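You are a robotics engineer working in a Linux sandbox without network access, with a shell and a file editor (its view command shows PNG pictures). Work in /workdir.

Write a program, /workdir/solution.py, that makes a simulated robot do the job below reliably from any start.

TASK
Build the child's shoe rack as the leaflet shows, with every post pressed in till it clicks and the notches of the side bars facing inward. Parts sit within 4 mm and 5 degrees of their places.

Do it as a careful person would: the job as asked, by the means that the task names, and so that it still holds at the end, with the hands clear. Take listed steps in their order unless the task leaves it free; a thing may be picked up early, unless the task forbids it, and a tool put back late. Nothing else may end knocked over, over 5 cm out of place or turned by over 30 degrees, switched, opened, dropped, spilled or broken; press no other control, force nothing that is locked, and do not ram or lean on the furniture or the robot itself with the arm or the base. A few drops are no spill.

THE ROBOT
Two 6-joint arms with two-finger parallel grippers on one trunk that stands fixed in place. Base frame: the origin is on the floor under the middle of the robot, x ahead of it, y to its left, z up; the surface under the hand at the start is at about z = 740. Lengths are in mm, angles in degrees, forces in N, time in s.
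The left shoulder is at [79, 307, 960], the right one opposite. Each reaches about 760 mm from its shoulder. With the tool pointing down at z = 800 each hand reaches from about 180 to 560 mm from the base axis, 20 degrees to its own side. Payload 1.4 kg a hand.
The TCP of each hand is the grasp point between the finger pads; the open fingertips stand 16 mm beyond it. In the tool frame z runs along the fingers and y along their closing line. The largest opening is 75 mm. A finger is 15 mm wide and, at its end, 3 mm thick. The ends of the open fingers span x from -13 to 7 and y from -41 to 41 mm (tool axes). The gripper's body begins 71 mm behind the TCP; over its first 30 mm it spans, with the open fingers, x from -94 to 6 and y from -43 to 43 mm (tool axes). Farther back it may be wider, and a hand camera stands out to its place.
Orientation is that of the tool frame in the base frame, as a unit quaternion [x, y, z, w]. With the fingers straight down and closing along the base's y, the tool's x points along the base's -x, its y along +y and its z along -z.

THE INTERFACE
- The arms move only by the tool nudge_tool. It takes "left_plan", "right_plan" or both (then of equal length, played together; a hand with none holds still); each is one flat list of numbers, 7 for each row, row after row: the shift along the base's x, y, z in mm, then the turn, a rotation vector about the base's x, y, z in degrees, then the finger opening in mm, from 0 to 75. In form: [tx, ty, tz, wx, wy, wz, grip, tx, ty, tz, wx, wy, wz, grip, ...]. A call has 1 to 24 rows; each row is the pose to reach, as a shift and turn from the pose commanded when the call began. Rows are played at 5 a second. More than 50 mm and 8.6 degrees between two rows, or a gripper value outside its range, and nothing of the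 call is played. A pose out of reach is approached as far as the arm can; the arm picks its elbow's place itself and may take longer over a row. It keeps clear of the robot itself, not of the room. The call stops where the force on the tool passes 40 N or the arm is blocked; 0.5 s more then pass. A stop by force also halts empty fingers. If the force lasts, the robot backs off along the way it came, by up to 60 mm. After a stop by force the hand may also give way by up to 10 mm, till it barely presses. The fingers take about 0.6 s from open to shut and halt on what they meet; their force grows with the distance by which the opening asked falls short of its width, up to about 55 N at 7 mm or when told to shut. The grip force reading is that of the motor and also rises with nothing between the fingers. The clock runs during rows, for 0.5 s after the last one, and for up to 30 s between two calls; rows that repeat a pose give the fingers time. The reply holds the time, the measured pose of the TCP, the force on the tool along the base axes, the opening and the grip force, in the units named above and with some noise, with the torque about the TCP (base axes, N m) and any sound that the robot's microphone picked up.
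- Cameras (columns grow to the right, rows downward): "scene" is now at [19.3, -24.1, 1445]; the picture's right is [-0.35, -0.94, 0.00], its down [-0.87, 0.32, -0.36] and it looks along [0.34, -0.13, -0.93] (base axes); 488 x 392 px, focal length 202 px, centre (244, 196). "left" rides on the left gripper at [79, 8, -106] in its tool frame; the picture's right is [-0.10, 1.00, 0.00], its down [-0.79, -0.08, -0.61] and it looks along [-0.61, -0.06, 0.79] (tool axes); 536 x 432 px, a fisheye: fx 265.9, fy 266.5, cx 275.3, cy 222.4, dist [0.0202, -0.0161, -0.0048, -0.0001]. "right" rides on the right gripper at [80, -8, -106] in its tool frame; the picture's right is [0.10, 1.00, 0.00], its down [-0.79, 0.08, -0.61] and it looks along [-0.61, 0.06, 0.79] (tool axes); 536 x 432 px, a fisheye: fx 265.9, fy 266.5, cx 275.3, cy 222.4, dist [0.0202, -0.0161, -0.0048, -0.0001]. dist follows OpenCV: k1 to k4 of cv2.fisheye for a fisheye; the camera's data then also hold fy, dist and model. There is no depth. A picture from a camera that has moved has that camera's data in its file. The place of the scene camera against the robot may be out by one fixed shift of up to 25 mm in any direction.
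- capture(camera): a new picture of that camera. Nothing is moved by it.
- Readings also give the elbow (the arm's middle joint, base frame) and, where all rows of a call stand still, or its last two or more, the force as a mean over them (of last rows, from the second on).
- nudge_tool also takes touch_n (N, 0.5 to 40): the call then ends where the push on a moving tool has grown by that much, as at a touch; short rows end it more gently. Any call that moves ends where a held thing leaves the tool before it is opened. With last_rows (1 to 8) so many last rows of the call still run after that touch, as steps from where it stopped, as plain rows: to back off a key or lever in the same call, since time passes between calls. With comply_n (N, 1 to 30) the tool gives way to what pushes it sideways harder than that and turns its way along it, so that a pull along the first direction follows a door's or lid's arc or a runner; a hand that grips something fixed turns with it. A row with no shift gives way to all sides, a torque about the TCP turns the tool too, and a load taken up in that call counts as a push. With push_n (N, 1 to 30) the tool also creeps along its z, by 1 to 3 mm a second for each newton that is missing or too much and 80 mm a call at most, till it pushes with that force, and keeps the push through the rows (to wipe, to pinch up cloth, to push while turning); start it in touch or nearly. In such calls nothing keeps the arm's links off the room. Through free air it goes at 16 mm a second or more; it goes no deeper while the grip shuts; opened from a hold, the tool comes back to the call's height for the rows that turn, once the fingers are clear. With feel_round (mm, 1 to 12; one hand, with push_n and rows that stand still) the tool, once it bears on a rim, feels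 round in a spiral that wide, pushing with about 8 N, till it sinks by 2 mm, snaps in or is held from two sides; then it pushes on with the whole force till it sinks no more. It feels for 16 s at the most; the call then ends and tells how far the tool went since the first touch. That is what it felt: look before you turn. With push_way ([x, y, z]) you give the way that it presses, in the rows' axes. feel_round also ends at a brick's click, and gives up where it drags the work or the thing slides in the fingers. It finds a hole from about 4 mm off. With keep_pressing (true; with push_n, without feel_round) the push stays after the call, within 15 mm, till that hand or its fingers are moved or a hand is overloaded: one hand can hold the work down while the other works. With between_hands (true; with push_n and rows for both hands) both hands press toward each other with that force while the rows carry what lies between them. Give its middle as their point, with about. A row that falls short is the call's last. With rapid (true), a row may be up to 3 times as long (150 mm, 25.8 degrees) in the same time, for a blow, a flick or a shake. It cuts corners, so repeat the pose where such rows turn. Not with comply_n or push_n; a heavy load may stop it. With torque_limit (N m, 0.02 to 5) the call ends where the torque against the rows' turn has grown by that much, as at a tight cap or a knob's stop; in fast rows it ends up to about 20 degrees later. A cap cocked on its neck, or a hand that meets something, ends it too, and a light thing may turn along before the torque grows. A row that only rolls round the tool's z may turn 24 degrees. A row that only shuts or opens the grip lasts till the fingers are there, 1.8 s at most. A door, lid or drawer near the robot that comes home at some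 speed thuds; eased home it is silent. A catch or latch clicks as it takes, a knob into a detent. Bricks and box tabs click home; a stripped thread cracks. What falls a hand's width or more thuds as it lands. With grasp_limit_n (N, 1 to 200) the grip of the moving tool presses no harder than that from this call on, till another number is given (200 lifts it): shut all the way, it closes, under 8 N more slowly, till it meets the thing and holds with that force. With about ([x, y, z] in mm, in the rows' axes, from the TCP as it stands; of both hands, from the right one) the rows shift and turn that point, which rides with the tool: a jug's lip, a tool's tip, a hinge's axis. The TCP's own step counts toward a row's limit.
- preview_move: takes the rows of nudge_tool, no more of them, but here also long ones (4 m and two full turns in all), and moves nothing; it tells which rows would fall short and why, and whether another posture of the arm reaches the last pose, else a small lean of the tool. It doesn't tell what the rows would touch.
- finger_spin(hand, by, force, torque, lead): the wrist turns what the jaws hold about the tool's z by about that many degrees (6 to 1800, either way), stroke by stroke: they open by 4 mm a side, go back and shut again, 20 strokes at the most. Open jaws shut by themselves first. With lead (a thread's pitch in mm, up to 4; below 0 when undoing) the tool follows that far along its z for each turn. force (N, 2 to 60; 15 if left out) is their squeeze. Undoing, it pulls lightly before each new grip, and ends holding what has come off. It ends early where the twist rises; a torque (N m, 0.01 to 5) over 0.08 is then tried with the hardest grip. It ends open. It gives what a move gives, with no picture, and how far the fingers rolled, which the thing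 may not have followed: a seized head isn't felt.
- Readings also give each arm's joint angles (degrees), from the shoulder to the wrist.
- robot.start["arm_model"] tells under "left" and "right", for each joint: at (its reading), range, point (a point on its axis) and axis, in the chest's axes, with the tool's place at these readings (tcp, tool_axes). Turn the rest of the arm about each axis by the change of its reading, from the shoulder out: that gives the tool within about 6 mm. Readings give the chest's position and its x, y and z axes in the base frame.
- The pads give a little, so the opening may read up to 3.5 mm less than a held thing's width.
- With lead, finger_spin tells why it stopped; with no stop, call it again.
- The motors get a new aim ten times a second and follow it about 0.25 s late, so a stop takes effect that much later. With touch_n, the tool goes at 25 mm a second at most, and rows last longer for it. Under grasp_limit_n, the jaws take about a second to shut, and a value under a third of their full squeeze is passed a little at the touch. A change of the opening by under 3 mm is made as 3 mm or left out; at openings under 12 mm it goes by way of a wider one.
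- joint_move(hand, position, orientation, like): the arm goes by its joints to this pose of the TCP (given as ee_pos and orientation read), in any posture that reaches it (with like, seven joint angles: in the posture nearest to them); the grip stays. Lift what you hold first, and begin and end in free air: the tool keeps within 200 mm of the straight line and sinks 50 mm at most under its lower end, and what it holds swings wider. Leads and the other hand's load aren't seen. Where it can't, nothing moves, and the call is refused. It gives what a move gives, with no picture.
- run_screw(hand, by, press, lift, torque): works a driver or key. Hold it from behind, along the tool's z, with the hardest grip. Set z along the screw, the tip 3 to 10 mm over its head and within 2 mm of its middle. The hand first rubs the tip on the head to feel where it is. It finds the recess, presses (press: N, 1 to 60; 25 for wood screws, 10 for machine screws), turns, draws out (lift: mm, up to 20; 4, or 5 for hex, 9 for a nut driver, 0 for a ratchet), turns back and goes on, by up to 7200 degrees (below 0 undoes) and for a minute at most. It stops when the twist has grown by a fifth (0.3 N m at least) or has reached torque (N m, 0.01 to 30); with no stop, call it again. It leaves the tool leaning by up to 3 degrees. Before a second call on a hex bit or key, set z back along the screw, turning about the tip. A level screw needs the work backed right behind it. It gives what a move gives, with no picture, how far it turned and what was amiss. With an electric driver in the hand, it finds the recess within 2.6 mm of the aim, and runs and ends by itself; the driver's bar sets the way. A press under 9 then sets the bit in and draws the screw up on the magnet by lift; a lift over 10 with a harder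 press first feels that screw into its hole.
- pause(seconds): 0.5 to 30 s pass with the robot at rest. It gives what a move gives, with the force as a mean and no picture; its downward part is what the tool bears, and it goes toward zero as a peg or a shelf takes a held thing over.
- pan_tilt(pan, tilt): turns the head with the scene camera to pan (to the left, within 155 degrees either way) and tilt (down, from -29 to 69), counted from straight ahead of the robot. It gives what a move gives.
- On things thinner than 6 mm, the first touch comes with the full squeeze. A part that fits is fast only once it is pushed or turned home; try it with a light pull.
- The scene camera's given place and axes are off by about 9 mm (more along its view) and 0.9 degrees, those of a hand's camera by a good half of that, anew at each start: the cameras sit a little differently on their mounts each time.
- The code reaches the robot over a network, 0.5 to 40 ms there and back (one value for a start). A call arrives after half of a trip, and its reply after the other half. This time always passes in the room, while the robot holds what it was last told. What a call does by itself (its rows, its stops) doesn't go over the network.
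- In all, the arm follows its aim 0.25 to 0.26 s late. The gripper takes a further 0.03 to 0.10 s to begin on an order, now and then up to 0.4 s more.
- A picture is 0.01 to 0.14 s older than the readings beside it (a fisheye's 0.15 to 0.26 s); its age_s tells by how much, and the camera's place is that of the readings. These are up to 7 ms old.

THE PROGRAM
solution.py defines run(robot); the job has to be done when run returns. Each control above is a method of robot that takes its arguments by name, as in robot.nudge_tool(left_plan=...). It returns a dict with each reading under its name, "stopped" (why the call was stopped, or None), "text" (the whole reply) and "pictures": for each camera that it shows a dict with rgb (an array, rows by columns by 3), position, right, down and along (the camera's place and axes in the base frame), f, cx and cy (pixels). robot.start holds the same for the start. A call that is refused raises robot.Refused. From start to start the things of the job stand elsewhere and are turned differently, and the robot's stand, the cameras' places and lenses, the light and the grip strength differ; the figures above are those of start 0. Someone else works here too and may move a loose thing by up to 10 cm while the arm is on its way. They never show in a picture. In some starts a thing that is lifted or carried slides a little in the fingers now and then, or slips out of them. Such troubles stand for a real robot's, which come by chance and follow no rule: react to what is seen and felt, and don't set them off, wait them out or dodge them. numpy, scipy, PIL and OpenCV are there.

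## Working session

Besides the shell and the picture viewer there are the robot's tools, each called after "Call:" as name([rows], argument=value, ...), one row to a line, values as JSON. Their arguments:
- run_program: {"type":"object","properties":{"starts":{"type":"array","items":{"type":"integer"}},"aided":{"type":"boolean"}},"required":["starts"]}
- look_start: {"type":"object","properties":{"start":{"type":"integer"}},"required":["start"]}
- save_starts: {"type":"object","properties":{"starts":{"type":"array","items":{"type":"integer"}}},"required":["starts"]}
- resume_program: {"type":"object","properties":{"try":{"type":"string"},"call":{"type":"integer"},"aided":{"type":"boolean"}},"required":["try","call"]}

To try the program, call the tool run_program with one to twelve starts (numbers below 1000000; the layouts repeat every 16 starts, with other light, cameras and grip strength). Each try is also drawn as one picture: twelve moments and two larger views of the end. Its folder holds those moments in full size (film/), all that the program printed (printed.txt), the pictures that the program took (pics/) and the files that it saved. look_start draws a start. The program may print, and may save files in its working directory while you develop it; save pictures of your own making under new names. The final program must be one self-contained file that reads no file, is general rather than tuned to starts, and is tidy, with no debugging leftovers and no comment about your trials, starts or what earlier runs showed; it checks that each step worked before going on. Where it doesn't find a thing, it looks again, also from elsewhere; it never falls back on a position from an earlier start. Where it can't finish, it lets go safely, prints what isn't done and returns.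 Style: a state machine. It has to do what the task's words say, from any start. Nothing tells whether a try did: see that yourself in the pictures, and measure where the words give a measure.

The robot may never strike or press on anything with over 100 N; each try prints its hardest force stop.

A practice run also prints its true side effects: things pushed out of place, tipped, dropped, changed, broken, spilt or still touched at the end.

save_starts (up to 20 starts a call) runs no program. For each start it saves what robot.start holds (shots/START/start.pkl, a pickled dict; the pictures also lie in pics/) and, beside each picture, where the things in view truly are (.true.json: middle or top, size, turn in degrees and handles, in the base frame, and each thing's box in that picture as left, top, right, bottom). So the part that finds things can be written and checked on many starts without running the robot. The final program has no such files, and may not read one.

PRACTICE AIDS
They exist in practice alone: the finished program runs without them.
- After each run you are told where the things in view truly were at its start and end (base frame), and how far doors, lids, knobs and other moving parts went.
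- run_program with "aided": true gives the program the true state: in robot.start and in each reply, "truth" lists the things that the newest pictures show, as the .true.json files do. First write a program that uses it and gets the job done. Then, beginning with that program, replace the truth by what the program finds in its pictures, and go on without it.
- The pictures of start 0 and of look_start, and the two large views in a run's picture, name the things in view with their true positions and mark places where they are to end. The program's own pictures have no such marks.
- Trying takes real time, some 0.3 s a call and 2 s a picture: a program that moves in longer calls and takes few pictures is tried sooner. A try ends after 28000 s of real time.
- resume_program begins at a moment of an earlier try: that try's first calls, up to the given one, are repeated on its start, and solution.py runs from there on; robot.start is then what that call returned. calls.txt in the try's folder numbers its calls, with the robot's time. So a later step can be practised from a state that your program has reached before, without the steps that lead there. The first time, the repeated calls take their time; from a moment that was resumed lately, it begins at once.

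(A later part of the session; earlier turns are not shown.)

View /workdir/v/a.png

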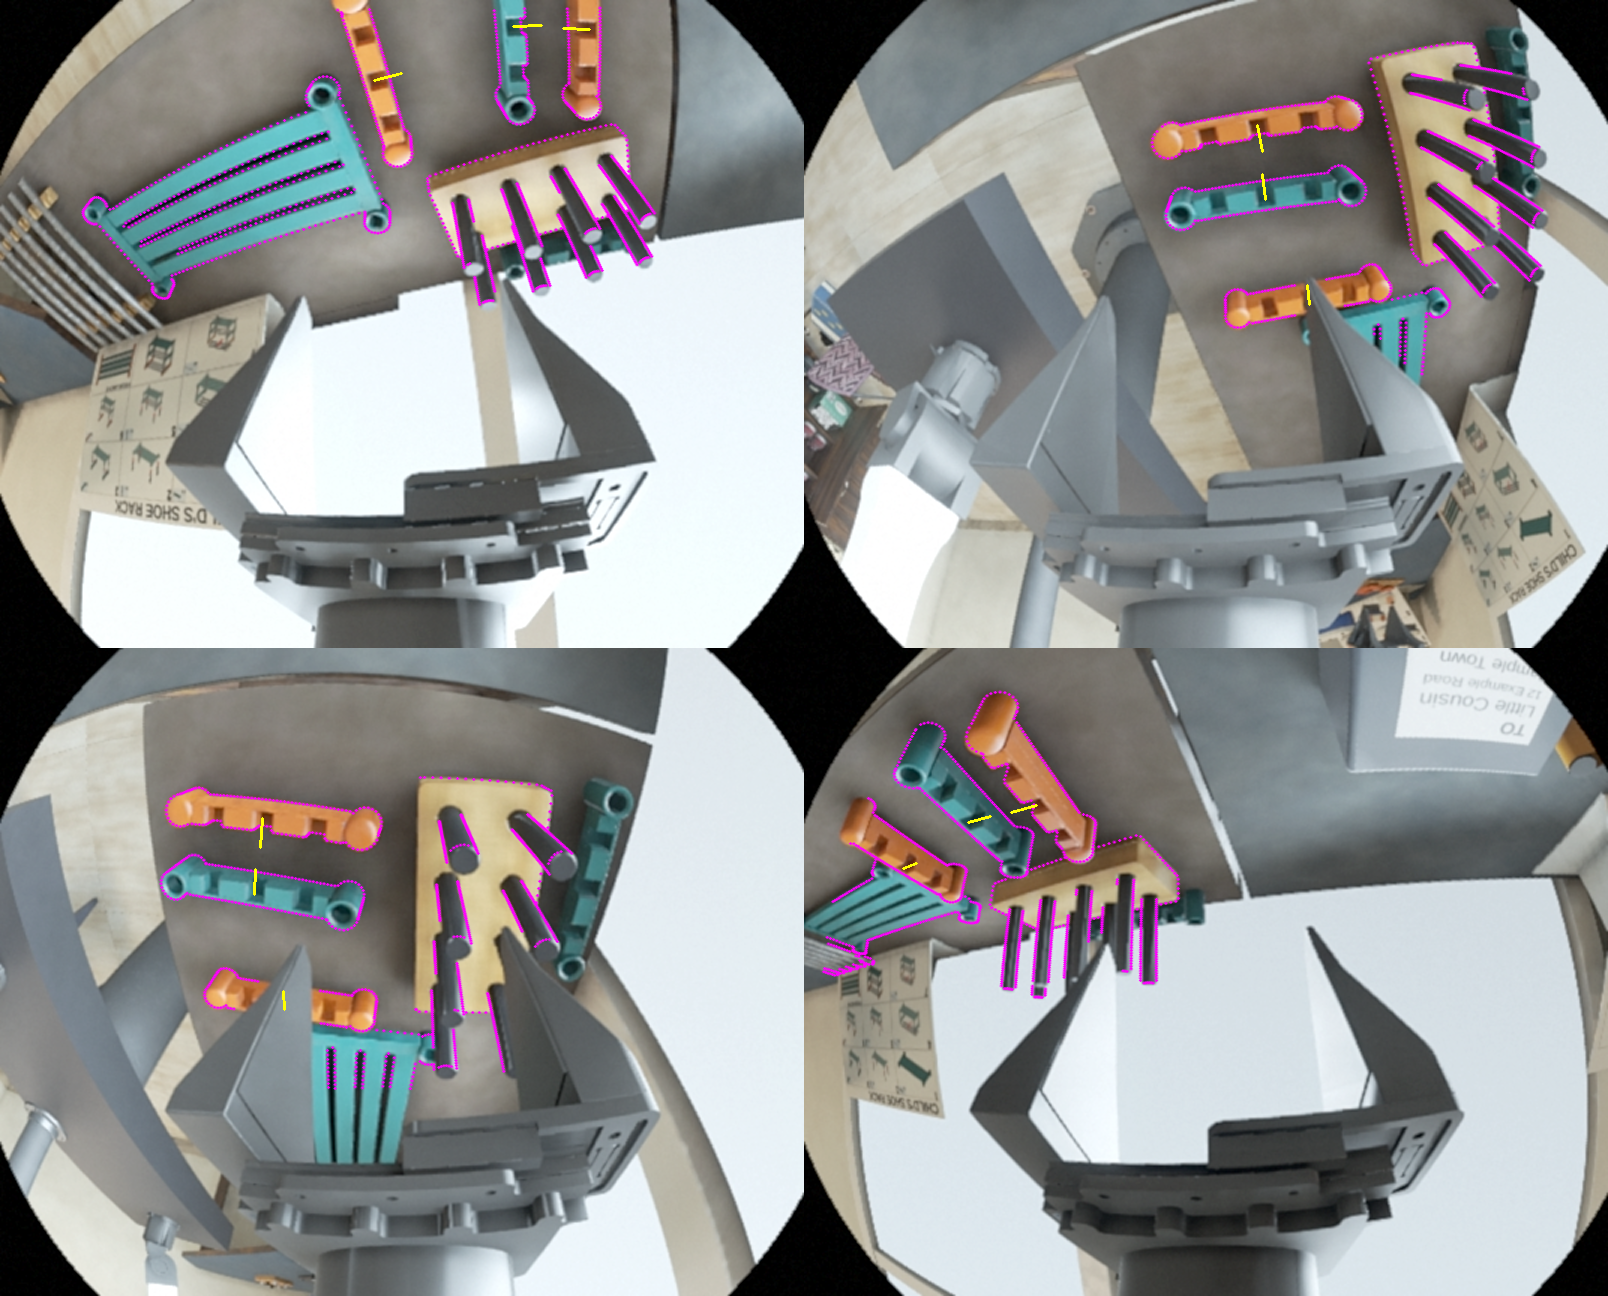

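```bash
cd /workdir && cat > dev/t111.py <<'E'
from common import *
# colour of true and false finds of bars
rows=[]
for run in sys.argv[1:]:
    f=folder(run); looks=sorted(glob.glob(f+'/snaps/look*.pkl'),key=number)
    for l in looks[2:12:2]+looks[14::22]:
        n=number(l); job=snap(run,n); b=job.belief; h,p=picture(f,n); s=job.sight
        if b.shelf.pose is None: continue
        v=s.view(h,p); s.follow_all(v,[t for t in b.known() if not t.kind.round])
        if not os.path.exists(f'{f}/snaps/truth{n:03d}.pkl'): continue
        tr=truth_of(f,n)
        for kind in BARS:
            ts=[t for t in b.of(kind) if not t.built and not t.hand]
            if not ts: continue
            keep={t:t.pose for t in ts}
            for t in ts: t.pose=None
            for c in s.candidates(v,ts[0],(job.room.window-480,job.room.window+10)):
                r=s.locate(v,ts[0],*c)
                if r[0]>0.5:
                    X=r[1].pose; P=apply(X,kind.balls[:,:3]); P=P[v.shows(P)]; P=P[s.unhidden(P,P,None,*s.surroundings(h,[]))]
                    if not len(P): continue
                    rgb=sample(v.rgb,v.pixels(P)[None])[0]+10; ratio=np.median(np.log(rgb[:,1]/rgb[:,0]))
                    m=middle(kind,b.camera(h)@X); d=min([norm(m-x['centre']) for x in tr if NAMES.get(x['name']) is kind]+[999])
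                    rows.append((kind.name,d<25,r[0],ratio))
                    if d>=25 or abs(ratio)<0.3 or r[0]<0.7: print(run,n,kind.name,'TRUE' if d<25 else 'false','%.2f %.2f'%(r[0],ratio),m.round(),r[1].count)
            for t in ts: t.pose=keep[t]
for k in BARS:
    a=np.array([r[2:] for r in rows if r[0]==k.name and r[1]]); print(k.name,len(a),np.percentile(np.abs(a[:,1]),[0,2,10,50,100]))
E
(python dev/t111.py 26.14 26.3 26.6 26.9 26.10 26.11 > /tmp/a.txt 2>&1 &  sleep 3; python dev/t111.py 26.12 26.13 26.15 26.23 26.0 26.5 > /tmp/b.txt 2>&1; wait); cat /tmp/a.txt /tmp/b.txt | cut -c1-150 | head -80
```

```text
26.14 16 top bar TRUE 0.65 -0.48 [376. 217. 753.] 124
26.14 24 top bar false 0.60 -0.26 [ 411. -319.  759.] 137
26.14 24 top bar false 0.59 -0.25 [ 392. -320.  759.] 137
26.14 24 top bar false 0.59 -0.26 [ 452. -319.  759.] 138
26.14 188 middle bar TRUE 0.93 0.28 [351. 335. 760.] 119
26.14 188 middle bar TRUE 0.90 0.28 [351. 335. 760.] 116
26.14 188 top bar TRUE 0.51 -0.46 [348. 396. 759.] 107
26.3 47 top bar TRUE 0.56 -0.72 [686. 166. 753.] 56
26.6 74 top bar false 0.59 -0.64 [346. 357. 759.] 98
26.9 32 middle bar TRUE 0.58 0.59 [440. 489. 760.] 157
26.10 16 top bar false 0.50 -0.56 [494.   6. 779.] 140
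26.10 16 top bar false 0.51 -0.65 [493.  91. 783.] 80
26.10 24 top bar false 0.59 -0.25 [ 348. -423.  760.] 133
26.10 24 top bar false 0.50 -0.26 [ 395. -424.  759.] 133
26.10 521 top bar false 0.60 -0.11 [500.  22. 753.] 71
26.10 657 top bar TRUE 0.60 -0.23 [325. 253. 759.] 124
26.11 31 middle bar TRUE 0.74 0.27 [430. 251. 760.] 149
26.11 31 middle bar TRUE 0.65 0.29 [430. 251. 760.] 141
26.11 58 top bar false 0.60 -0.53 [436. 309. 763.] 74
26.11 58 top bar false 0.62 -0.53 [477. 273. 759.] 55
26.11 58 top bar false 0.60 -0.59 [483. 197. 766.] 43
26.11 330 top bar TRUE 0.55 -0.58 [405. 189. 771.] 42
26.11 330 top bar false 0.63 -0.40 [368. 173. 779.] 32
26.11 456 top bar TRUE 0.58 -0.67 [421. 199. 759.] 114
middle bar 29 [0.27 0.27 0.29 0.63 0.76]
top bar 27 [0.23 0.3  0.42 0.57 0.72]
26.12 24 top bar false 0.53 -0.24 [ 339. -326.  759.] 133
26.12 24 top bar false 0.54 -0.23 [ 281. -323.  759.] 134
26.12 24 top bar false 0.54 -0.23 [ 283. -323.  759.] 134
26.12 48 top bar false 0.59 -0.06 [432. 455. 759.] 58
26.12 60 top bar false 0.51 -0.52 [343. 273. 759.] 97
26.12 78 top bar false 0.60 -0.06 [457. 456. 753.] 37
26.12 368 top bar false 0.61 -0.04 [407.  89. 784.] 43
26.12 494 top bar false 0.59 -0.07 [389. 450. 759.] 78
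26.13 52 middle bar false 0.50 0.45 [484. 271. 760.] 113
26.13 52 middle bar false 0.55 0.54 [493. 173. 760.] 61
26.13 52 top bar false 0.62 -0.62 [435. 240. 780.] 90
26.15 40 top bar TRUE 0.59 -0.56 [341. 214. 753.] 109
26.15 73 top bar false 0.56 -0.77 [264. 208. 771.] 71
26.23 24 top bar false 0.54 -0.23 [ 387. -363.  760.] 136
26.23 24 top bar false 0.55 -0.22 [ 409. -363.  760.] 135
26.23 64 middle bar TRUE 0.52 0.80 [278. 460. 760.] 146
26.0 227 top bar TRUE 0.63 -0.50 [289.  86. 752.] 119
26.5 32 middle bar false 0.50 0.79 [257. 418. 760.] 119
26.5 32 middle bar TRUE 0.58 0.60 [263. 204. 760.] 127
middle bar 35 [0.37 0.42 0.51 0.65 0.8 ]
top bar 28 [0.4  0.41 0.5  0.61 0.77]
```

```bash
cd /workdir && grep -h -B2 PREVIEW runs/02[0-6]_*/trace.txt | cut -c1-420 | awk '!s[$0]++' | head -60; grep -c PREVIEW runs/02[0-6]_*/trace.txt | grep -v ':0'
```

```text
#520 choose: left top bar 
#520 pick: right top bar ('right', 2.5, array([217.5, 108.6, 760.9]), array([-0.1,  0.7, -0.7]))
      PREVIEW right hand would fall short: row 9, 10, 12, 13, 14, 15, 16, 17, 18 (row 9: the arm would meet the robot's body; short by 5.0 mm and 0.0 degrees; no clear posture reaches the last pose from here; it does with the tool turned by [-12.0, 5.0, 8.0] degrees about the base axes)
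--
#521 choose: right top bar 
#521 pick: right top bar ('right', 7.0, array([221.1,  88.1, 762.4]), array([-0.1,  0.5, -0.9]))
      PREVIEW right hand would fall short: row 12, 14, 15, 16, 17, 18 (row 12: the arm would meet the robot's body; short by 3.0 mm and 0.0 degrees; no clear posture reaches the last pose from here; it does with the tool turned by [-12.0, 7.0, 6.0] degrees about the base axes)
#256 choose: right middle bar 
#256 pick: left middle bar ('left', 58.5, array([253.6,   5.8, 762.5]), array([ 0.,  0., -1.]))
      PREVIEW left hand would fall short: row 15, 16, 17 (row 15: the arm would meet the robot's body; short by 7.0 mm and 0.0 degrees; no clear posture reaches the last pose from here; it does with the tool turned by [8.0, 12.0, 0.0] degrees about the base axes)
#257 choose: left middle bar 
#257 pick: left middle bar ('left', 60.0, array([253.6,   5.8, 762.5]), array([ 0.,  0., -1.]))
#258 choose: left middle bar 
#258 pick: left middle bar ('left', 63.4, array([253.6,   5.8, 762.5]), array([ 0.,  0., -1.]))
#259 choose: left middle bar 
#259 pick: left middle bar ('left', 76.6, array([253.6,   5.8, 762.5]), array([ 0.,  0., -1.]))
#260 choose: left middle bar 
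#260 pick: left middle bar ('left', 79.6, array([253.6,   5.8, 762.5]), array([ 0.,  0., -1.]))
#261 choose: left middle bar 
#261 pick: left middle bar ('left', 88.2, array([253.6,   5.8, 762.5]), array([ 0.,  0., -1.]))
#262 choose: left middle bar 
#262 pick: left middle bar ('left', 96.9, array([253.6,   5.8, 762.5]), array([ 0.,  0., -1.]))
#263 choose: left middle bar 
#263 pick: left middle bar ('left', 101.7, array([253.6,   5.8, 762.5]), array([ 0.,  0., -1.]))
#264 choose: left middle bar 
#264 pick: left middle bar ('left', 103.7, array([253.6,   5.8, 762.5]), array([ 0.,  0., -1.]))
#265 choose: left middle bar 
#265 pick: left middle bar ('left', 118.1, array([253.6,   5.8, 762.5]), array([ 0.,  0., -1.]))
#266 choose: left middle bar 
#266 pick: left middle bar ('left', 121.5, array([253.6,   5.8, 762.5]), array([ 0.,  0., -1.]))
#506 choose: left top bar 
#506 pick: right top bar ('right', 2.4, array([217.8, 110.3, 761.1]), array([-0.1,  0.7, -0.7]))
      PREVIEW right hand would fall short: row 11, 12, 13, 14, 15 (row 11: the arm would meet the robot's body; short by 9.0 mm and 2.0 degrees; no clear posture reaches the last pose from here; it does with the tool turned by [-4.0, 20.0, 22.0] degrees about the base axes)
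#507 choose: right top bar 
#507 pick: right top bar ('right', 8.1, array([225.5,  64.9, 760.9]), array([-0.1,  0.7, -0.7]))
      PREVIEW right hand would fall short: row 16, 17, 18 (row 16: the arm would meet the robot's body; short by 5.0 mm and 1.0 degrees; no clear posture reaches the last pose from here; it does with the tool turned by [-12.0, 5.0, 8.0] degrees about the base axes)
#508 pick: right top bar ('right', 11.8, array([221.3,  89.7, 762.5]), array([-0.1,  0.5, -0.9]))
      #510 t=827 left 13 rows [ 291.6  477.8 1020.8] F [-2.5 -2.5 -2.4] w 45.6 stops so far: 1
      PREVIEW right hand would fall short: row 12, 13, 14, 15 (row 12: the arm would meet the robot's body; short by 8.0 mm and 1.0 degrees; no clear posture reaches the last pose from here; it does with the tool turned by [-3.0, 12.0, 8.0] degrees about the base axes)
#633 choose: upper near right post 
#633 pick: upper near right post ('left', 47.3, array([209.9,  75.4, 756.7]), array([-0.,  0., -1.]))
      PREVIEW left hand would fall short: row 19, 20, 21, 22, 23, 24 (row 19: the arm would meet the robot's body; short by 22.0 mm and 7.0 degrees; no clear posture reaches the last pose from here; it does with the tool turned by [-1.0, 15.0, 0.0] degrees about the base axes)
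#634 choose: upper near right post 
#634 pick: upper near right post ('left', 53.2, array([209.9,  75.4, 756.7]), array([-0.,  0., -1.]))
      PREVIEW left hand would fall short: row 21, 22, 23, 24 (row 21: the arm would meet the robot's body; short by 18.0 mm and 0.0 degrees; no clear posture reaches the last pose from here; it does with the tool turned by [-1.0, 15.0, 0.0] degrees about the base axes)
#635 choose: upper near right post 
#635 pick: upper near right post ('left', 58.7, array([209.9,  75.4, 756.7]), array([-0.,  0., -1.]))
      PREVIEW left hand would fall short: row 22, 23, 24 (row 22: the arm would meet the robot's body; short by 16.0 mm and 0.0 degrees; no clear posture reaches the last pose from here; it does with the tool turned by [-1.0, 15.0, 0.0] degrees about the base axes)
#636 choose: upper near right post 
#636 pick: upper near right post ('left', 64.2, array([212.9,   9.5, 756.7]), array([-0.,  0., -1.]))
      PREVIEW left hand would fall short: row 19, 20, 21, 22, 23, 24 (row 19: the arm would meet the robot's body; short by 20.0 mm and 0.0 degrees; no clear posture reaches the last pose from here; it does with the tool turned by [-1.0, 15.0, 0.0] degrees about the base axes)
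#637 choose: upper near right post 
#637 pick: upper near right post ('left', 67.5, array([209.9,  75.4, 756.7]), array([-0.,  0., -1.]))
      PREVIEW left hand would fall short: row 21, 22, 23, 24 (row 21: the arm would meet the robot's body; short by 20.0 mm and 0.0 degrees; no clear posture reaches the last pose from here; it does with the tool turned by [-1.0, 15.0, 0.0] degrees about the base axes)
runs/024_start12/trace.txt:2
runs/026_start0/trace.txt:11
runs/026_start12/trace.txt:3
runs/026_start5/trace.txt:5
```

```bash
cd /workdir && cat > dev/t112.py <<'E'
from common import *
for run,n in (('24.12',520),('24.12',521),('26.0',256),('26.12',506),('26.12',507),('26.12',508),('26.5',633),('26.5',636)):
    job=snap(run,n,'pick'); m=job.move; kin=job.belief.kin[m.hand]; r=job.room
    for up in (55,0):
        q=kin.inverse(shifted(m.tool,up*UP)); B=r.body(m.hand,q,m.opening); g=r.trunk(B[:,:3])-B[:,3]
        H=B[:-LINK_BALLS]; i=g[:-LINK_BALLS].argmin()
        print(run,n,m.hand,up,(q/DEG).round(),'own %.0f'%r.own_gap(B),'hand-trunk %.0f'%g[i],H[i].round(),'shoulder %.0f'%(ball_gaps(H,B[-3:])),'links',g[-14:-7].round())
print(kin.points, kin.limits/DEG)
E
python dev/t112.py; grep -l "preview_move" runs/*/*.py 2>/dev/null | head; ls dev | grep -v '^t[0-9]'
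```

```text
24.12 520 right 55 [ 62.  26. 121.  -6.  64. -29.] own 17 hand-trunk 17 [191.  87. 864.  15.] shoulder 203 links [ 99. 128.  83.  75.  65.  61.  64.]
24.12 520 right 0 [ 62.  36. 123. -17.  64. -29.] own 9 hand-trunk 9 [194.  83. 861.  25.] shoulder 203 links [58. 86. 60. 77. 66. 60. 57.]
24.12 521 right 55 [ 64.  28. 110.  17.  73. -32.] own 19 hand-trunk 19 [193.  79. 868.  15.] shoulder 207 links [107. 131.  87.  73.  58.  52.  55.]
24.12 521 right 0 [ 64.  36. 113.   6.  73. -32.] own 8 hand-trunk 8 [193.  88. 865.  25.] shoulder 219 links [63. 88. 87. 76. 60. 52. 50.]
26.0 256 left 55 [ 63.  31. 104.  46.  90. -60.] own 26 hand-trunk 26 [187. -45. 903.  25.] shoulder 207 links [ 95.  90. 103.  85.  66.  55.  55.]
26.0 256 left 0 [ 63.  38. 107.  35.  90. -60.] own 2 hand-trunk 2 [187. -45. 848.  25.] shoulder 217 links [ 54.  46. 100.  87.  68.  56.  51.]
26.12 506 right 55 [ 62.  27. 121.  -6.  64. -28.] own 17 hand-trunk 17 [191.  89. 864.  15.] shoulder 204 links [ 99. 128.  83.  75.  64.  61.  63.]
26.12 506 right 0 [ 62.  36. 122. -17.  64. -28.] own 9 hand-trunk 9 [194.  84. 861.  25.] shoulder 204 links [58. 86. 60. 77. 66. 59. 57.]
26.12 507 right 55 [ 57.  21. 129.  -7.  61. -33.] own 25 hand-trunk 25 [199.  43. 864.  15.] shoulder 175 links [104. 134.  95.  91.  83.  81.  85.]
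26.12 507 right 0 [ 57.  32. 131. -19.  61. -33.] own 17 hand-trunk 17 [202.  39. 861.  25.] shoulder 175 links [65. 94. 64. 93. 84. 78. 76.]
26.12 508 right 55 [ 64.  28. 110.  17.  73. -32.] own 19 hand-trunk 19 [193.  81. 869.  15.] shoulder 208 links [107. 131.  87.  73.  58.  52.  55.]
26.12 508 right 0 [ 64.  36. 113.   6.  73. -32.] own 9 hand-trunk 9 [193.  90. 865.  25.] shoulder 220 links [64. 88. 87. 75. 60. 51. 49.]
26.5 633 left 55 [ 61.  20. 122.  38.  90. -27.] own 7 hand-trunk 7 [181.  69. 858.  15.] shoulder 88 links [81. 77. 85. 78. 70. 69. 76.]
26.5 633 left 0 [ 61.  29. 125.  26.  90. -27.] own -3 hand-trunk -3 [182.  65. 843.  25.] shoulder 95 links [38. 30. 85. 80. 70. 66. 67.]
26.5 636 left 55 [ 65.  31. 105.  44.  90. -22.] own 10 hand-trunk 10 [184.   3. 858.  15.] shoulder 136 links [81. 78. 89. 72. 54. 46. 47.]
26.5 636 left 0 [ 65.  38. 108.  34.  90. -22.] own 0 hand-trunk 0 [185.  -1. 843.  25.] shoulder 144 links [38. 32. 89. 74. 57. 46. 43.]
[[  60.   300.   919. ]
 [  78.1  308.4  959.9]
 [ 108.9  322.7 1221.7]
 [ 336.5  428.6 1196.8]
 [ 369.8  444.1 1121.4]
 [ 332.8  427.  1087.5]] [[-148.  173.]
 [ -88.  118.]
 [   2.  175.]
 [ -88.   88.]
 [   2.  178.]
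 [-118.  118.]]
runs/013_start0/solution.py
runs/015_start4/solution.py
runs/016_start4/solution.py
runs/017_start4/solution.py
runs/018_start1/solution.py
runs/019_start1/solution.py
runs/020_start1/solution.py
runs/021_start0/solution.py
runs/021_start2/solution.py
runs/021_start3/solution.py
Ts.pkl
__pycache__
barpics.pkl
base0.py
base1.py
bb.sh
cal4_left.pkl
cal4_right.pkl
common.py
conf.py
drop.py
e1.py
e10.py
e11.py
e2.py
e3.py
e4.py
e5.py
e6.py
e7.py
e8.py
e9.py
ed.py
exp2.py
exp3.py
exp_settle.py
f0.txt
f1.txt
fake.py
fing.pkl
fk.sh
fs.sh
grasp_err.npy
kin.py
layouts.pkl
layouts.py
lib.py
mon.sh
plot.py
shp0.py
snap.py
trace.py
trk0.py
vis0.py
x.py
```

```bash
cd /workdir && cat > dev/probe.py <<'E'
import pickle, time
def run(robot):
    job = Job(robot); room = job.room
    for hand in HANDS: job.reach(hand, job.PARKS[hand], WIDE)
    rnd = np.random.default_rng(int(abs(robot.start['left_ee_pos'][0]) * 100)); out = []; t0 = time.time()
    while time.time() - t0 < 480:
        hand = HANDS[rnd.integers(2)]; s = 1 if hand == 'left' else -1; kin = job.belief.kin[hand]
        low = rnd.random() < .65
        T = tool([rnd.uniform(150, 330), s * rnd.uniform(-150, 330), rnd.uniform(755, 860) if low else rnd.uniform(860, 1200)], rnd.uniform(-180, 180), rnd.uniform(0, 50))
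        T = T @ turn('z', rnd.uniform(-180, 180)) if rnd.random() < .3 else T
        q = kin.inverse(T)
        if kin.margin(q) < 5: continue
        g = room.own_gap(room.body(hand, q, 40))
        if not -15 < g < 60: continue
        here = kin.forward(job.arms[hand].aim)
        via = T.copy(); via[:3, 3] = [340, T[1, 3] * .5 + s * 80, max(T[2, 3], 900)]
        plan = np.ravel([np.r_[between(here, X) / [1, 1, 1, DEG, DEG, DEG], 40] for X in (via, T)]).tolist()
        try: text = robot.preview_move(**{hand + '_plan': plan})['text']
        except robot.Refused as e: text = 'REFUSED %s' % e
        out.append((hand, q, T, g, text))
    pickle.dump(out, open('probe.pkl', 'wb')); print(len(out))
E
python build.py solution.py dev/probe.py && tail -5 solution.py | cut -c1-100
```

```text
        plan = np.ravel([np.r_[between(here, X) / [1, 1, 1, DEG, DEG, DEG], 40] for X in (via, T)]).
        try: text = robot.preview_move(**{hand + '_plan': plan})['text']
        except robot.Refused as e: text = 'REFUSED %s' % e
        out.append((hand, q, T, g, text))
    pickle.dump(out, open('probe.pkl', 'wb')); print(len(out))
```

Call:
run_program(starts=[0,3,5,6], aided=true)

```text
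start 0: the program ran to its end; ended at 28 s after 2497 calls; force stops 0; side effects: none; picture: runs/027_start0/film.png
truly, at the start (base frame, mm): bottom shelf middle [357.0, -115.0, 753.0], turned -89.0 degrees; middle side bar middle [251.0, 298.0, 760.0], turned -92.0 degrees; middle side bar middle [241.0, 139.0, 760.0], turned 96.0 degrees; rack rail middle [325.0, -359.0, 758.0], turned 0.0 degrees; rack rail middle [325.0, -399.0, 758.0], turned 0.0 degrees; rack rail middle [325.0, -439.0, 758.0], turned 0.0 degrees; top side bar middle [241.0, 203.0, 759.0], turned -85.0 degrees; top side bar middle [287.0, 86.0, 759.0], turned 88.0 degrees; rack rail middle [325.0, -479.0, 758.0], turned 0.0 degrees; rack rail middle [325.0, -519.0, 758.0], turned 0.0 degrees; rack rail middle [325.0, -559.0, 758.0], turned 0.0 degrees; rack post middle [415.0, 274.0, 807.0], turned -87.0 degrees; rack post middle [417.0, 224.0, 807.0], turned -87.0 degrees; rack post middle [420.0, 174.0, 807.0], turned -87.0 degrees; rack post middle [422.0, 124.0, 807.0], turned -87.0 degrees; rack post middle [465.0, 276.0, 807.0], turned -87.0 degrees
truly, at the end (base frame, mm): bottom shelf middle [357.0, -115.0, 753.0], turned -89.0 degrees; middle side bar middle [251.0, 298.0, 760.0], turned -92.0 degrees; middle side bar middle [241.0, 139.0, 760.0], turned 96.0 degrees; rack rail middle [325.0, -359.0, 758.0], turned 0.0 degrees; rack rail middle [325.0, -399.0, 758.0], turned 0.0 degrees; rack rail middle [325.0, -439.0, 758.0], turned 0.0 degrees; top side bar middle [241.0, 203.0, 759.0], turned -85.0 degrees; top side bar middle [287.0, 86.0, 759.0], turned 88.0 degrees; rack rail middle [325.0, -479.0, 758.0], turned 0.0 degrees; rack rail middle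 [325.0, -519.0, 758.0], turned 0.0 degrees; rack rail middle [325.0, -559.0, 758.0], turned 0.0 degrees; rack post middle [415.0, 274.0, 807.0], turned -87.0 degrees; rack post middle [417.0, 224.0, 807.0], turned -87.0 degrees; rack post middle [420.0, 174.0, 807.0], turned -87.0 degrees; rack post middle [422.0, 124.0, 807.0], turned -87.0 degrees; rack post middle [465.0, 276.0, 807.0], turned -87.0 degrees
2493

start 3: the program ran to its end; ended at 35 s after 2491 calls; force stops 0; side effects: none; picture: runs/027_start3/film.png
truly, at the start (base frame, mm): bottom shelf middle [451.0, -72.0, 753.0], turned -100.0 degrees; middle side bar middle [449.0, 381.0, 760.0], turned 29.0 degrees; middle side bar middle [415.0, 200.0, 760.0], turned 97.0 degrees; rack rail middle [475.0, -308.0, 758.0], turned 0.0 degrees; rack rail middle [475.0, -348.0, 758.0], turned 0.0 degrees; rack rail middle [475.0, -388.0, 758.0], turned 0.0 degrees; top side bar middle [677.0, 175.0, 759.0], turned -10.0 degrees; top side bar middle [414.0, 143.0, 759.0], turned 88.0 degrees; rack rail middle [475.0, -428.0, 758.0], turned 0.0 degrees; rack rail middle [475.0, -468.0, 758.0], turned 0.0 degrees; rack rail middle [475.0, -508.0, 758.0], turned 0.0 degrees; rack post middle [559.0, 310.0, 807.0], turned -92.0 degrees; rack post middle [558.0, 260.0, 807.0], turned -92.0 degrees; rack post middle [556.0, 210.0, 807.0], turned -92.0 degrees; rack post middle [554.0, 160.0, 807.0], turned -92.0 degrees; rack post middle [609.0, 308.0, 807.0], turned -92.0 degrees
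truly, at the end (base frame, mm): bottom shelf middle [451.0, -72.0, 753.0], turned -100.0 degrees; middle side bar middle [449.0, 381.0, 760.0], turned 29.0 degrees; middle side bar middle [415.0, 200.0, 760.0], turned 97.0 degrees; rack rail middle [475.0, -308.0, 758.0], turned 0.0 degrees; rack rail middle [475.0, -348.0, 758.0], turned 0.0 degrees; rack rail middle [475.0, -388.0, 758.0], turned 0.0 degrees; top side bar middle [677.0, 175.0, 759.0], turned -10.0 degrees; top side bar middle [414.0, 143.0, 759.0], turned 88.0 degrees; rack rail middle [475.0, -428.0, 758.0], turned 0.0 degrees; rack rail middle [475.0, -468.0, 758.0], turned 0.0 degrees; rack rail middle [475.0, -508.0, 758.0], turned 0.0 degrees; rack post middle [559.0, 310.0, 807.0], turned -92.0 degrees; rack post middle [558.0, 260.0, 807.0], turned -92.0 degrees; rack post middle [556.0, 210.0, 807.0], turned -92.0 degrees; rack post middle [554.0, 160.0, 807.0], turned -92.0 degrees; rack post middle [609.0, 308.0, 807.0], turned -92.0 degrees
2487

start 5: the program ran to its end; ended at 33 s after 2491 calls; force stops 0; side effects: none; picture: runs/027_start5/film.png
truly, at the start (base frame, mm): bottom shelf middle [317.0, -78.0, 753.0], turned -106.0 degrees; middle side bar middle [240.0, 380.0, 760.0], turned 159.0 degrees; middle side bar middle [246.0, 206.0, 760.0], turned 90.0 degrees; rack rail middle [325.0, -309.0, 758.0], turned 0.0 degrees; rack rail middle [325.0, -349.0, 758.0], turned 0.0 degrees; rack rail middle [325.0, -389.0, 758.0], turned 0.0 degrees; top side bar middle [271.0, 262.0, 759.0], turned -94.0 degrees; top side bar middle [261.0, 150.0, 759.0], turned -85.0 degrees; rack rail middle [325.0, -429.0, 758.0], turned 0.0 degrees; rack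 rail middle [325.0, -469.0, 758.0], turned 0.0 degrees; rack rail middle [325.0, -509.0, 758.0], turned 0.0 degrees; rack post middle [458.0, 329.0, 807.0], turned -104.0 degrees; rack post middle [445.0, 280.0, 807.0], turned -104.0 degrees; rack post middle [433.0, 232.0, 807.0], turned -104.0 degrees; rack post middle [421.0, 183.0, 807.0], turned -104.0 degrees; rack post middle [506.0, 317.0, 807.0], turned -104.0 degrees
truly, at the end (base frame, mm): bottom shelf middle [317.0, -78.0, 753.0], turned -106.0 degrees; middle side bar middle [240.0, 380.0, 760.0], turned 159.0 degrees; middle side bar middle [246.0, 206.0, 760.0], turned 90.0 degrees; rack rail middle [325.0, -309.0, 758.0], turned 0.0 degrees; rack rail middle [325.0, -349.0, 758.0], turned 0.0 degrees; rack rail middle [325.0, -389.0, 758.0], turned 0.0 degrees; top side bar middle [271.0, 262.0, 759.0], turned -94.0 degrees; top side bar middle [261.0, 150.0, 759.0], turned -85.0 degrees; rack rail middle [325.0, -429.0, 758.0], turned 0.0 degrees; rack rail middle [325.0, -469.0, 758.0], turned 0.0 degrees; rack rail middle [325.0, -509.0, 758.0], turned 0.0 degrees; rack post middle [458.0, 329.0, 807.0], turned -104.0 degrees; rack post middle [445.0, 280.0, 807.0], turned -104.0 degrees; rack post middle [433.0, 232.0, 807.0], turned -104.0 degrees; rack post middle [421.0, 183.0, 807.0], turned -104.0 degrees; rack post middle [506.0, 317.0, 807.0], turned -104.0 degrees
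2487

start 6: the program ran to its end; ended at 29 s after 2534 calls; force stops 0; side effects: none; picture: runs/027_start6/film.png
truly, at the start (base frame, mm): bottom shelf middle [494.0, 57.0, 753.0], turned -91.0 degrees; middle side bar middle [428.0, 493.0, 760.0], turned 84.0 degrees; middle side bar middle [331.0, 82.0, 760.0], turned 167.0 degrees; rack rail middle [475.0, -159.0, 758.0], turned 0.0 degrees; rack rail middle [475.0, -199.0, 758.0], turned 0.0 degrees; rack rail middle [475.0, -239.0, 758.0], turned 0.0 degrees; top side bar middle [393.0, 428.0, 759.0], turned -97.0 degrees; top side bar middle [399.0, 326.0, 759.0], turned -64.0 degrees; rack rail middle [475.0, -279.0, 758.0], turned 0.0 degrees; rack rail middle [475.0, -319.0, 758.0], turned 0.0 degrees; rack rail middle [475.0, -359.0, 758.0], turned 0.0 degrees; rack post middle [571.0, 427.0, 807.0], turned -90.0 degrees; rack post middle [571.0, 377.0, 807.0], turned -90.0 degrees; rack post middle [571.0, 327.0, 807.0], turned -90.0 degrees; rack post middle [571.0, 277.0, 807.0], turned -90.0 degrees; rack post middle [621.0, 427.0, 807.0], turned -90.0 degrees
truly, at the end (base frame, mm): bottom shelf middle [494.0, 57.0, 753.0], turned -91.0 degrees; middle side bar middle [428.0, 493.0, 760.0], turned 84.0 degrees; middle side bar middle [331.0, 82.0, 760.0], turned 167.0 degrees; rack rail middle [475.0, -159.0, 758.0], turned 0.0 degrees; rack rail middle [475.0, -199.0, 758.0], turned 0.0 degrees; rack rail middle [475.0, -239.0, 758.0], turned 0.0 degrees; top side bar middle [393.0, 428.0, 759.0], turned -97.0 degrees; top side bar middle [399.0, 326.0, 759.0], turned -64.0 degrees; rack rail middle [475.0, -279.0, 758.0], turned 0.0 degrees; rack rail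 middle [475.0, -319.0, 758.0], turned 0.0 degrees; rack rail middle [475.0, -359.0, 758.0], turned 0.0 degrees; rack post middle [571.0, 427.0, 807.0], turned -90.0 degrees; rack post middle [571.0, 377.0, 807.0], turned -90.0 degrees; rack post middle [571.0, 327.0, 807.0], turned -90.0 degrees; rack post middle [571.0, 277.0, 807.0], turned -90.0 degrees; rack post middle [621.0, 427.0, 807.0], turned -90.0 degrees
2530
```

```bash
cd /workdir && cat > dev/t113.py <<'E'
from common import *
D=[x for f in glob.glob('/workdir/runs/027_*/probe.pkl') for x in pickle.load(open(f,'rb'))]
C=collections.Counter(re.sub(r'-?\d+\.\d+','#',x[4])[:190] for x in D)
for k,v in C.most_common(14): print(v,k)
bad=np.array(['no clear posture' in x[4] for x in D]); ok=np.array(['every row' in x[4] for x in D]); g=np.array([x[3] for x in D])
for a in range(-15,60,5): m=(g>=a)&(g<a+5); print(a,m.sum(),'bad %.2f ok %.2f'%(bad[m].mean(),ok[m].mean()))
E
python dev/t113.py
```

```text
6995 every row is in reach
548 left hand would fall short: row 2 (row 2: the arm would meet the robot's body; short by # mm and # degrees; no clear posture reaches the last pose from here; it does with the tool turned by 
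509 right hand would fall short: row 2 (row 2: the arm would meet the robot's body; short by # mm and # degrees; no clear posture reaches the last pose from here; it does with the tool turned by
440 left hand would fall short: row 2 (row 2: the arm would meet the robot's body; short by # mm and # degrees; no clear posture reaches the last pose from here)
423 right hand would fall short: row 2 (row 2: the arm would meet the robot's body; short by # mm and # degrees; no clear posture reaches the last pose from here)
180 right hand would fall short: row 1, 2 (row 1: joint 6 at its end (1 is at the shoulder); short by # mm and # degrees; another posture of the arm reaches the last pose)
152 left hand would fall short: row 1, 2 (row 1: joint 6 at its end (1 is at the shoulder); short by # mm and # degrees; another posture of the arm reaches the last pose)
111 left hand would fall short: row 1, 2 (row 1: joint 4 at its end (1 is at the shoulder); short by # mm and # degrees; another posture of the arm reaches the last pose)
90 right hand would fall short: row 1, 2 (row 1: joint 4 at its end (1 is at the shoulder); short by # mm and # degrees; another posture of the arm reaches the last pose)
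79 right hand would fall short: row 1, 2 (row 1: joint 6 at its end (1 is at the shoulder); short by # mm and # degrees; no clear posture reaches the last pose from here; it does with the tool 
78 left hand would fall short: row 1, 2 (row 1: joint 6 at its end (1 is at the shoulder); short by # mm and # degrees; no clear posture reaches the last pose from here; it does with the tool t
49 left hand would fall short: row 1 (row 1: joint 4 at its end (1 is at the shoulder); short by # mm and # degrees; another posture of the arm reaches the last pose)
47 right hand would fall short: row 1 (row 1: joint 4 at its end (1 is at the shoulder); short by # mm and # degrees; another posture of the arm reaches the last pose)
43 right hand would fall short: row 1, 2 (row 1: joint 4 at its end (1 is at the shoulder); short by # mm and # degrees; no clear posture reaches the last pose from here)
-15 824 bad 0.70 ok 0.29
-10 827 bad 0.64 ok 0.34
-5 777 bad 0.53 ok 0.45
0 741 bad 0.45 ok 0.52
5 678 bad 0.33 ok 0.62
10 678 bad 0.25 ok 0.68
15 670 bad 0.09 ok 0.83
20 600 bad 0.01 ok 0.91
25 653 bad 0.00 ok 0.89
30 648 bad 0.00 ok 0.88
35 603 bad 0.00 ok 0.90
40 595 bad 0.00 ok 0.90
45 600 bad 0.00 ok 0.91
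50 542 bad 0.00 ok 0.90
55 561 bad 0.00 ok 0.89
```

```bash
cd /workdir && cat > dev/t114.py <<'E'
from common import *
from scipy.optimize import minimize
D=[x for f in glob.glob('/workdir/runs/027_*/probe.pkl') for x in pickle.load(open(f,'rb'))]
D=[x for x in D if 'every row' in x[4] or "row 2 (row 2: the arm would meet the robot's body" in x[4]]
bad=np.array(['every row' not in x[4] for x in D]); b=Belief(ST); room=Room(b)
short=np.array([float((re.findall(r'short by ([\d.]+) mm',x[4])+[0])[0]) for x in D])
B=np.array([room.body(x[0],x[1],40) for x in D]); T=np.array([x[2] for x in D]); left=np.array([x[0]=='left' for x in D]); Q=np.array([x[1] for x in D])
pickle.dump((B,T,left,bad,short,Q),open('/tmp/probe.pkl','wb'))
H=B[:,:-14]; sh=ball_gaps(H,B[:,-3:])+20; tr=room.trunk(H[...,:3])-H[...,3]; g=tr.min(1); which=tr.argmin(1)
print(len(D),H.shape)
for name,m in (('shoulder',sh<g),('fingers',(sh>=g)&(which<48)),('body',(sh>=g)&(which>=48)&(which<60)),('wrist',(sh>=g)&(which>=60)&(which<63)),('cam',(sh>=g)&(which>=63))):
    gg=np.minimum(sh,g); print(name,m.sum(),[ '%.2f'%bad[m&(gg>=a)&(gg<a+5)].mean() if (m&(gg>=a)&(gg<a+5)).any() else '-' for a in range(-15,30,5)])
P=H[np.arange(len(H)),which]; m=(sh>=g)&(g<20)&(g>-15)
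for z0 in range(740,1000,20):
    mm=m&(P[:,2]>=z0)&(P[:,2]<z0+20); print(z0,mm.sum(),[ '%.2f'%bad[mm&(g>=a)&(g<a+7)].mean() if (mm&(g>=a)&(g<a+7)).any() else ' -  ' for a in range(-15,20,7)])
for y0 in range(0,420,40):
    mm=m&(abs(P[:,1])>=y0)&(abs(P[:,1])<y0+40); print('y',y0,mm.sum(),[ '%.2f'%bad[mm&(g>=a)&(g<a+7)].mean() if (mm&(g>=a)&(g<a+7)).any() else ' -  ' for a in range(-15,20,7)])
E
python dev/t114.py
```

```text
8920 (8920, 67, 4)
shoulder 880 ['0.60', '0.39', '0.29', '0.30', '0.10', '0.10', '0.00', '0.00', '0.00']
fingers 2546 ['1.00', '0.99', '0.97', '0.86', '0.71', '0.47', '0.13', '0.01', '0.00']
body 1095 ['0.99', '0.98', '0.95', '0.96', '0.86', '0.71', '0.28', '0.06', '0.00']
wrist 151 ['0.43', '0.00', '0.00', '0.00', '0.00', '0.00', '0.00', '0.00', '0.00']
cam 4248 ['0.38', '0.28', '0.16', '0.07', '0.03', '0.02', '0.00', '0.00', '0.00']
740 7 ['1.00', '1.00', '0.50', '0.00', '0.00']
760 35 ['0.83', '0.56', '0.33', '0.62', '0.00']
780 75 ['0.90', '0.29', '0.50', '0.07', '0.06']
800 142 ['0.80', '0.71', '0.19', '0.08', '0.00']
820 232 ['0.83', '0.54', '0.44', '0.20', '0.08']
840 953 ['0.97', '0.81', '0.60', '0.59', '0.28']
860 1481 ['0.46', '0.67', '0.68', '0.46', '0.15']
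880 829 ['0.31', '0.19', '0.11', '0.12', '0.13']
900 201 ['0.42', '0.20', '0.00', '0.00', '0.02']
920 34 ['0.40', '0.33', '0.25', '0.00', '0.00']
940 23 ['0.86', '0.29', '0.00', '0.00', '0.00']
960 19 ['0.00', '0.20', '0.50', '0.00', '0.00']
980 21 ['0.00', '0.00', '0.20', '0.00', '0.00']
y 0 809 ['0.67', '0.49', '0.41', '0.21', '0.12']
y 40 742 ['0.57', '0.51', '0.42', '0.31', '0.10']
y 80 670 ['0.73', '0.61', '0.39', '0.30', '0.13']
y 120 525 ['0.70', '0.57', '0.47', '0.35', '0.20']
y 160 448 ['0.76', '0.57', '0.44', '0.28', '0.09']
y 200 351 ['0.74', '0.51', '0.44', '0.21', '0.10']
y 240 237 ['0.76', '0.63', '0.49', '0.40', '0.12']
y 280 217 ['0.78', '0.67', '0.50', '0.60', '0.07']
y 320 104 ['0.52', '0.57', '0.46', '0.25', '0.12']
y 360 68 ['0.58', '0.29', '0.23', '0.00', '0.07']
y 400 25 ['0.43', '0.50', '0.00', '0.11', '0.00']
```

```bash
cd /workdir && cat > dev/t115.py <<'E'
from common import *
from scipy.optimize import minimize
B,T,left,bad,short,Q=pickle.load(open('/tmp/probe.pkl','rb'))
H=B[:,:-14]; sh=ball_gaps(H,B[:,-3:])+20; m=sh>35; T,bad,B=T[m],bad[m],B[m]; print(m.sum(),bad.mean())
def gap(p):
    S=p[3:].reshape(-1,3); P=apply(T,np.c_[S[:,0],0*S[:,0],S[:,1]])
    be=np.stack([P[...,0]-p[0],P[...,2]-p[1]],-1); d=np.minimum(norm(np.maximum(be,0))+np.minimum(be.max(-1),0),norm(P[...,:2])-p[2])
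    return (d-S[:,2]).min(1)
def loss(p): g=gap(p); return np.logaddexp(0,np.where(bad,g,-g)/2).mean()+1e-6*np.sum((p-p0)**2)
p0=np.array([160,860,70, -10,-10,25, -30,-50,45, -44,-90,55, -44,-140,45, 80,-115,15.])
r=minimize(loss,p0,method='BFGS',options=dict(maxiter=150)); p=r.x; print(r.fun,p[:3],p[3:].reshape(-1,3)); g=gap(p)
print([ (a,'%.2f'%bad[(g>=a)&(g<a+3)].mean()) for a in range(-12,18,3)])
E
python dev/t115.py
```

```text
7785 0.19229287090558767
0.11930264571754455 [172.83 852.51  65.34] [[ -17.08   -6.63   31.88]
 [ -31.26  -50.82   50.29]
 [ -42.28  -73.76   61.27]
 [ -38.32 -135.77   31.23]
 [  83.05 -116.12    9.87]]
[(-12, '0.93'), (-9, '0.85'), (-6, '0.79'), (-3, '0.60'), (0, '0.39'), (3, '0.23'), (6, '0.13'), (9, '0.02'), (12, '0.00'), (15, '0.00')]
```

```bash
cd /workdir && cat > dev/t115.py <<'E'
from common import *
from scipy.optimize import minimize
B,T,left,bad,short,Q=pickle.load(open('/tmp/probe.pkl','rb'))
H=B[:,:-14]; sh=ball_gaps(H,B[:,-3:])+20; m=sh>35; T,bad,B,short=T[m],bad[m],B[m],short[m]; print(m.sum(),bad.mean())
balls,room=hand_balls(40); grp=np.r_[np.tile(np.repeat([0,0,0,1,1,1,2,2],3),2),[3]*12,[4]*3,[5]*4]
P=B[:,:-14,:3]
def gap(p):
    be=np.stack([P[...,0]-p[0],np.maximum(P[...,2]-p[1],p[2]-P[...,2])],-1); d=np.minimum(norm(np.maximum(be,0))+np.minimum(be.max(-1),0),norm(P[...,:2])-p[3])
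    return (d-balls[:,3]-p[4:][grp]).min(1)
def loss(p): g=gap(p); return np.logaddexp(0,np.where(bad,g,-g)/2).mean()+1e-6*np.sum((p-p0)**2)
p0=np.array([160,860,800,70, 15,15,15,20,10,5.])
r=minimize(loss,p0,method='BFGS',options=dict(maxiter=60)); p=r.x; print(r.fun,p); g=gap(p)
print([ (a,'%.2f'%bad[(g>=a)&(g<a+3)].mean()) for a in range(-12,18,3)])
m=bad&(g>-10); print(np.percentile(short[m],[10,50,90]))
sel=(abs(g)<6); 
F={'x':T[:,0,3],'y':abs(T[:,1,3]),'z':T[:,2,3],'left':left[sh>35]*1.,**{f'R{i}{j}':T[:,i,j] for i in range(3) for j in range(3)},'aR01':abs(T[:,0,1]),**{f'q{i}':Q[sh>35][:,i] for i in range(6)}}
res=bad-1/(1+np.exp(g/3))
print({k:round(np.corrcoef(v[sel],res[sel])[0,1],2) for k,v in F.items()})
E
python dev/t115.py
```

```text
7785 0.19229287090558767
0.10583895169692095 [163.87 850.37 795.43  51.01  10.24  11.61  17.01  17.78   1.18  -4.19]
[(-12, '0.95'), (-9, '0.87'), (-6, '0.79'), (-3, '0.64'), (0, '0.38'), (3, '0.18'), (6, '0.07'), (9, '0.02'), (12, '0.01'), (15, '0.00')]
[ 4. 10. 22.]
{'x': np.float64(0.1), 'y': np.float64(0.08), 'z': np.float64(-0.08), 'left': np.float64(0.07), 'R00': np.float64(0.29), 'R01': np.float64(-0.0), 'R02': np.float64(-0.13), 'R10': np.float64(-0.0), 'R11': np.float64(-0.27), 'R12': np.float64(-0.03), 'R20': np.float64(-0.1), 'R21': np.float64(0.06), 'R22': np.float64(0.02), 'aR01': np.float64(0.35), 'q0': np.float64(-0.08), 'q1': np.float64(-0.02), 'q2': np.float64(0.04), 'q3': np.float64(0.01), 'q4': np.float64(-0.06), 'q5': np.float64(-0.17)}
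```

```bash
cd /workdir && sed -i 's/balls,room=hand_balls(40)/balls,room=hand_balls(75)/; s/^P=B\[:,:-14,:3\]/P=apply(T,balls[:,:3])/' dev/t115.py && python dev/t115.py
```

```text
7785 0.19229287090558767
0.07712027579382601 [158.82 848.81 796.74  45.97   6.16   6.35   9.15  22.27   4.46   0.36]
[(-12, '0.98'), (-9, '0.98'), (-6, '0.89'), (-3, '0.69'), (0, '0.31'), (3, '0.09'), (6, '0.05'), (9, '0.01'), (12, '0.01'), (15, '0.00')]
[ 4. 10. 22.]
{'x': np.float64(0.05), 'y': np.float64(0.04), 'z': np.float64(-0.07), 'left': np.float64(0.11), 'R00': np.float64(0.1), 'R01': np.float64(0.03), 'R02': np.float64(0.02), 'R10': np.float64(0.03), 'R11': np.float64(-0.07), 'R12': np.float64(-0.04), 'R20': np.float64(-0.11), 'R21': np.float64(0.03), 'R22': np.float64(0.01), 'aR01': np.float64(0.07), 'q0': np.float64(0.03), 'q1': np.float64(0.02), 'q2': np.float64(-0.01), 'q3': np.float64(0.05), 'q4': np.float64(0.11), 'q5': np.float64(0.01)}
```

```bash
cd /workdir && cat > dev/t116.py <<'E'
from common import *
B,T,left,bad,short,Q=pickle.load(open('/tmp/probe.pkl','rb'))
H=B[:,:-14]; sh=ball_gaps(H,B[:,-3:])+20
balls,room=hand_balls(75); P=apply(T,balls[:,:3])
def trunk(P,Z):
    be=np.stack([P[...,0]-160,P[...,2]-Z],-1); return np.minimum(norm(np.maximum(be,0))+np.minimum(be.max(-1),0),norm(P[...,:2])-70)
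for Z in (850,860):
  for a,k in ((6,2),(4,2),(3,2.2)):
    g=(trunk(P,Z)-balls[:,3]-a-k*room)[:,:-7].min(1); real=(trunk(H[...,:3],Z)-H[...,3]).min(1); m=(sh>35)&(real>-3)
    print(Z,a,k,[ (x,'%.2f'%bad[m&(g>=x)&(g<x+3)].mean()) for x in range(-12,15,3)])
g=(trunk(P,850)-balls[:,3]-6-2*room)[:,:-7].min(1)
m=g>10; print('shoulder',[ (x,'%.2f'%bad[m&(sh>=x)&(sh<x+5)].mean(),(m&(sh>=x)&(sh<x+5)).sum()) for x in range(-15,30,5)])
real=(trunk(H[...,:3],850)-H[...,3]).min(1); m=(g>10)&(sh>30); print('real',[ (x,'%.2f'%bad[m&(real>=x)&(real<x+5)].mean()) for x in range(-15,30,5)])
for run,n in (('24.12',520),('24.12',521),('26.0',256),('26.12',506),('26.12',507),('26.12',508),('26.5',633),('26.5',636)):
    job=snap(run,n,'pick'); m=job.move; b=job.belief; kin=b.kin[m.hand]; out=[]
    for up in (73,55,0):
        q=kin.inverse(shifted(m.tool,up*UP))
        for qq in (q,q-b.errors[m.hand][:6]): out.append((trunk(apply(kin.forward(qq),balls[:,:3]),850)-balls[:,3]-6-2*room)[:-7].min())
    print(run,n,np.array(out))
E
python dev/t116.py
```

```text
850 6 2 [(-12, '0.92'), (-9, '0.82'), (-6, '0.59'), (-3, '0.16'), (0, '0.07'), (3, '0.03'), (6, '0.02'), (9, '0.01'), (12, '0.00')]
850 4 2 [(-12, '0.96'), (-9, '0.91'), (-6, '0.72'), (-3, '0.44'), (0, '0.14'), (3, '0.06'), (6, '0.03'), (9, '0.01'), (12, '0.01')]
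850 3 2.2 [(-12, '0.96'), (-9, '0.93'), (-6, '0.73'), (-3, '0.50'), (0, '0.16'), (3, '0.07'), (6, '0.02'), (9, '0.01'), (12, '0.01')]
860 6 2 [(-12, '0.77'), (-9, '0.51'), (-6, '0.28'), (-3, '0.08'), (0, '0.05'), (3, '0.02'), (6, '0.01'), (9, '0.00'), (12, '0.00')]
860 4 2 [(-12, '0.88'), (-9, '0.70'), (-6, '0.40'), (-3, '0.21'), (0, '0.09'), (3, '0.03'), (6, '0.01'), (9, '0.00'), (12, '0.00')]
860 3 2.2 [(-12, '0.87'), (-9, '0.73'), (-6, '0.45'), (-3, '0.23'), (0, '0.11'), (3, '0.02'), (6, '0.01'), (9, '0.00'), (12, '0.00')]
shoulder [(-15, '0.48', np.int64(44)), (-10, '0.30', np.int64(40)), (-5, '0.15', np.int64(40)), (0, '0.18', np.int64(50)), (5, '0.11', np.int64(61)), (10, '0.10', np.int64(77)), (15, '0.00', np.int64(69)), (20, '0.01', np.int64(70)), (25, '0.01', np.int64(95))]
real [(-15, '0.57'), (-10, '0.28'), (-5, '0.06'), (0, '0.00'), (5, '0.00'), (10, '0.00'), (15, '0.00'), (20, '0.00'), (25, '0.01')]
24.12 520 [ -1.35  -2.47  -9.44 -12.67 -13.66 -19.5 ]
24.12 521 [  4.13   1.75  -5.07  -6.91 -12.77 -18.38]
26.0 256 [ 20.14  20.3    9.95  10.   -11.79 -12.69]
26.12 506 [ -1.11  -2.4   -9.28 -12.59 -13.37 -19.49]
26.12 507 [ 5.77  4.98 -1.67 -4.15 -5.68 -9.82]
26.12 508 [  4.32   1.75  -4.92  -6.83 -12.5  -18.4 ]
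26.5 633 [ -8.71  -4.62 -16.72 -14.78 -22.7  -18.56]
26.5 636 [ -5.7   -2.24 -15.5  -12.17 -19.68 -15.19]
```

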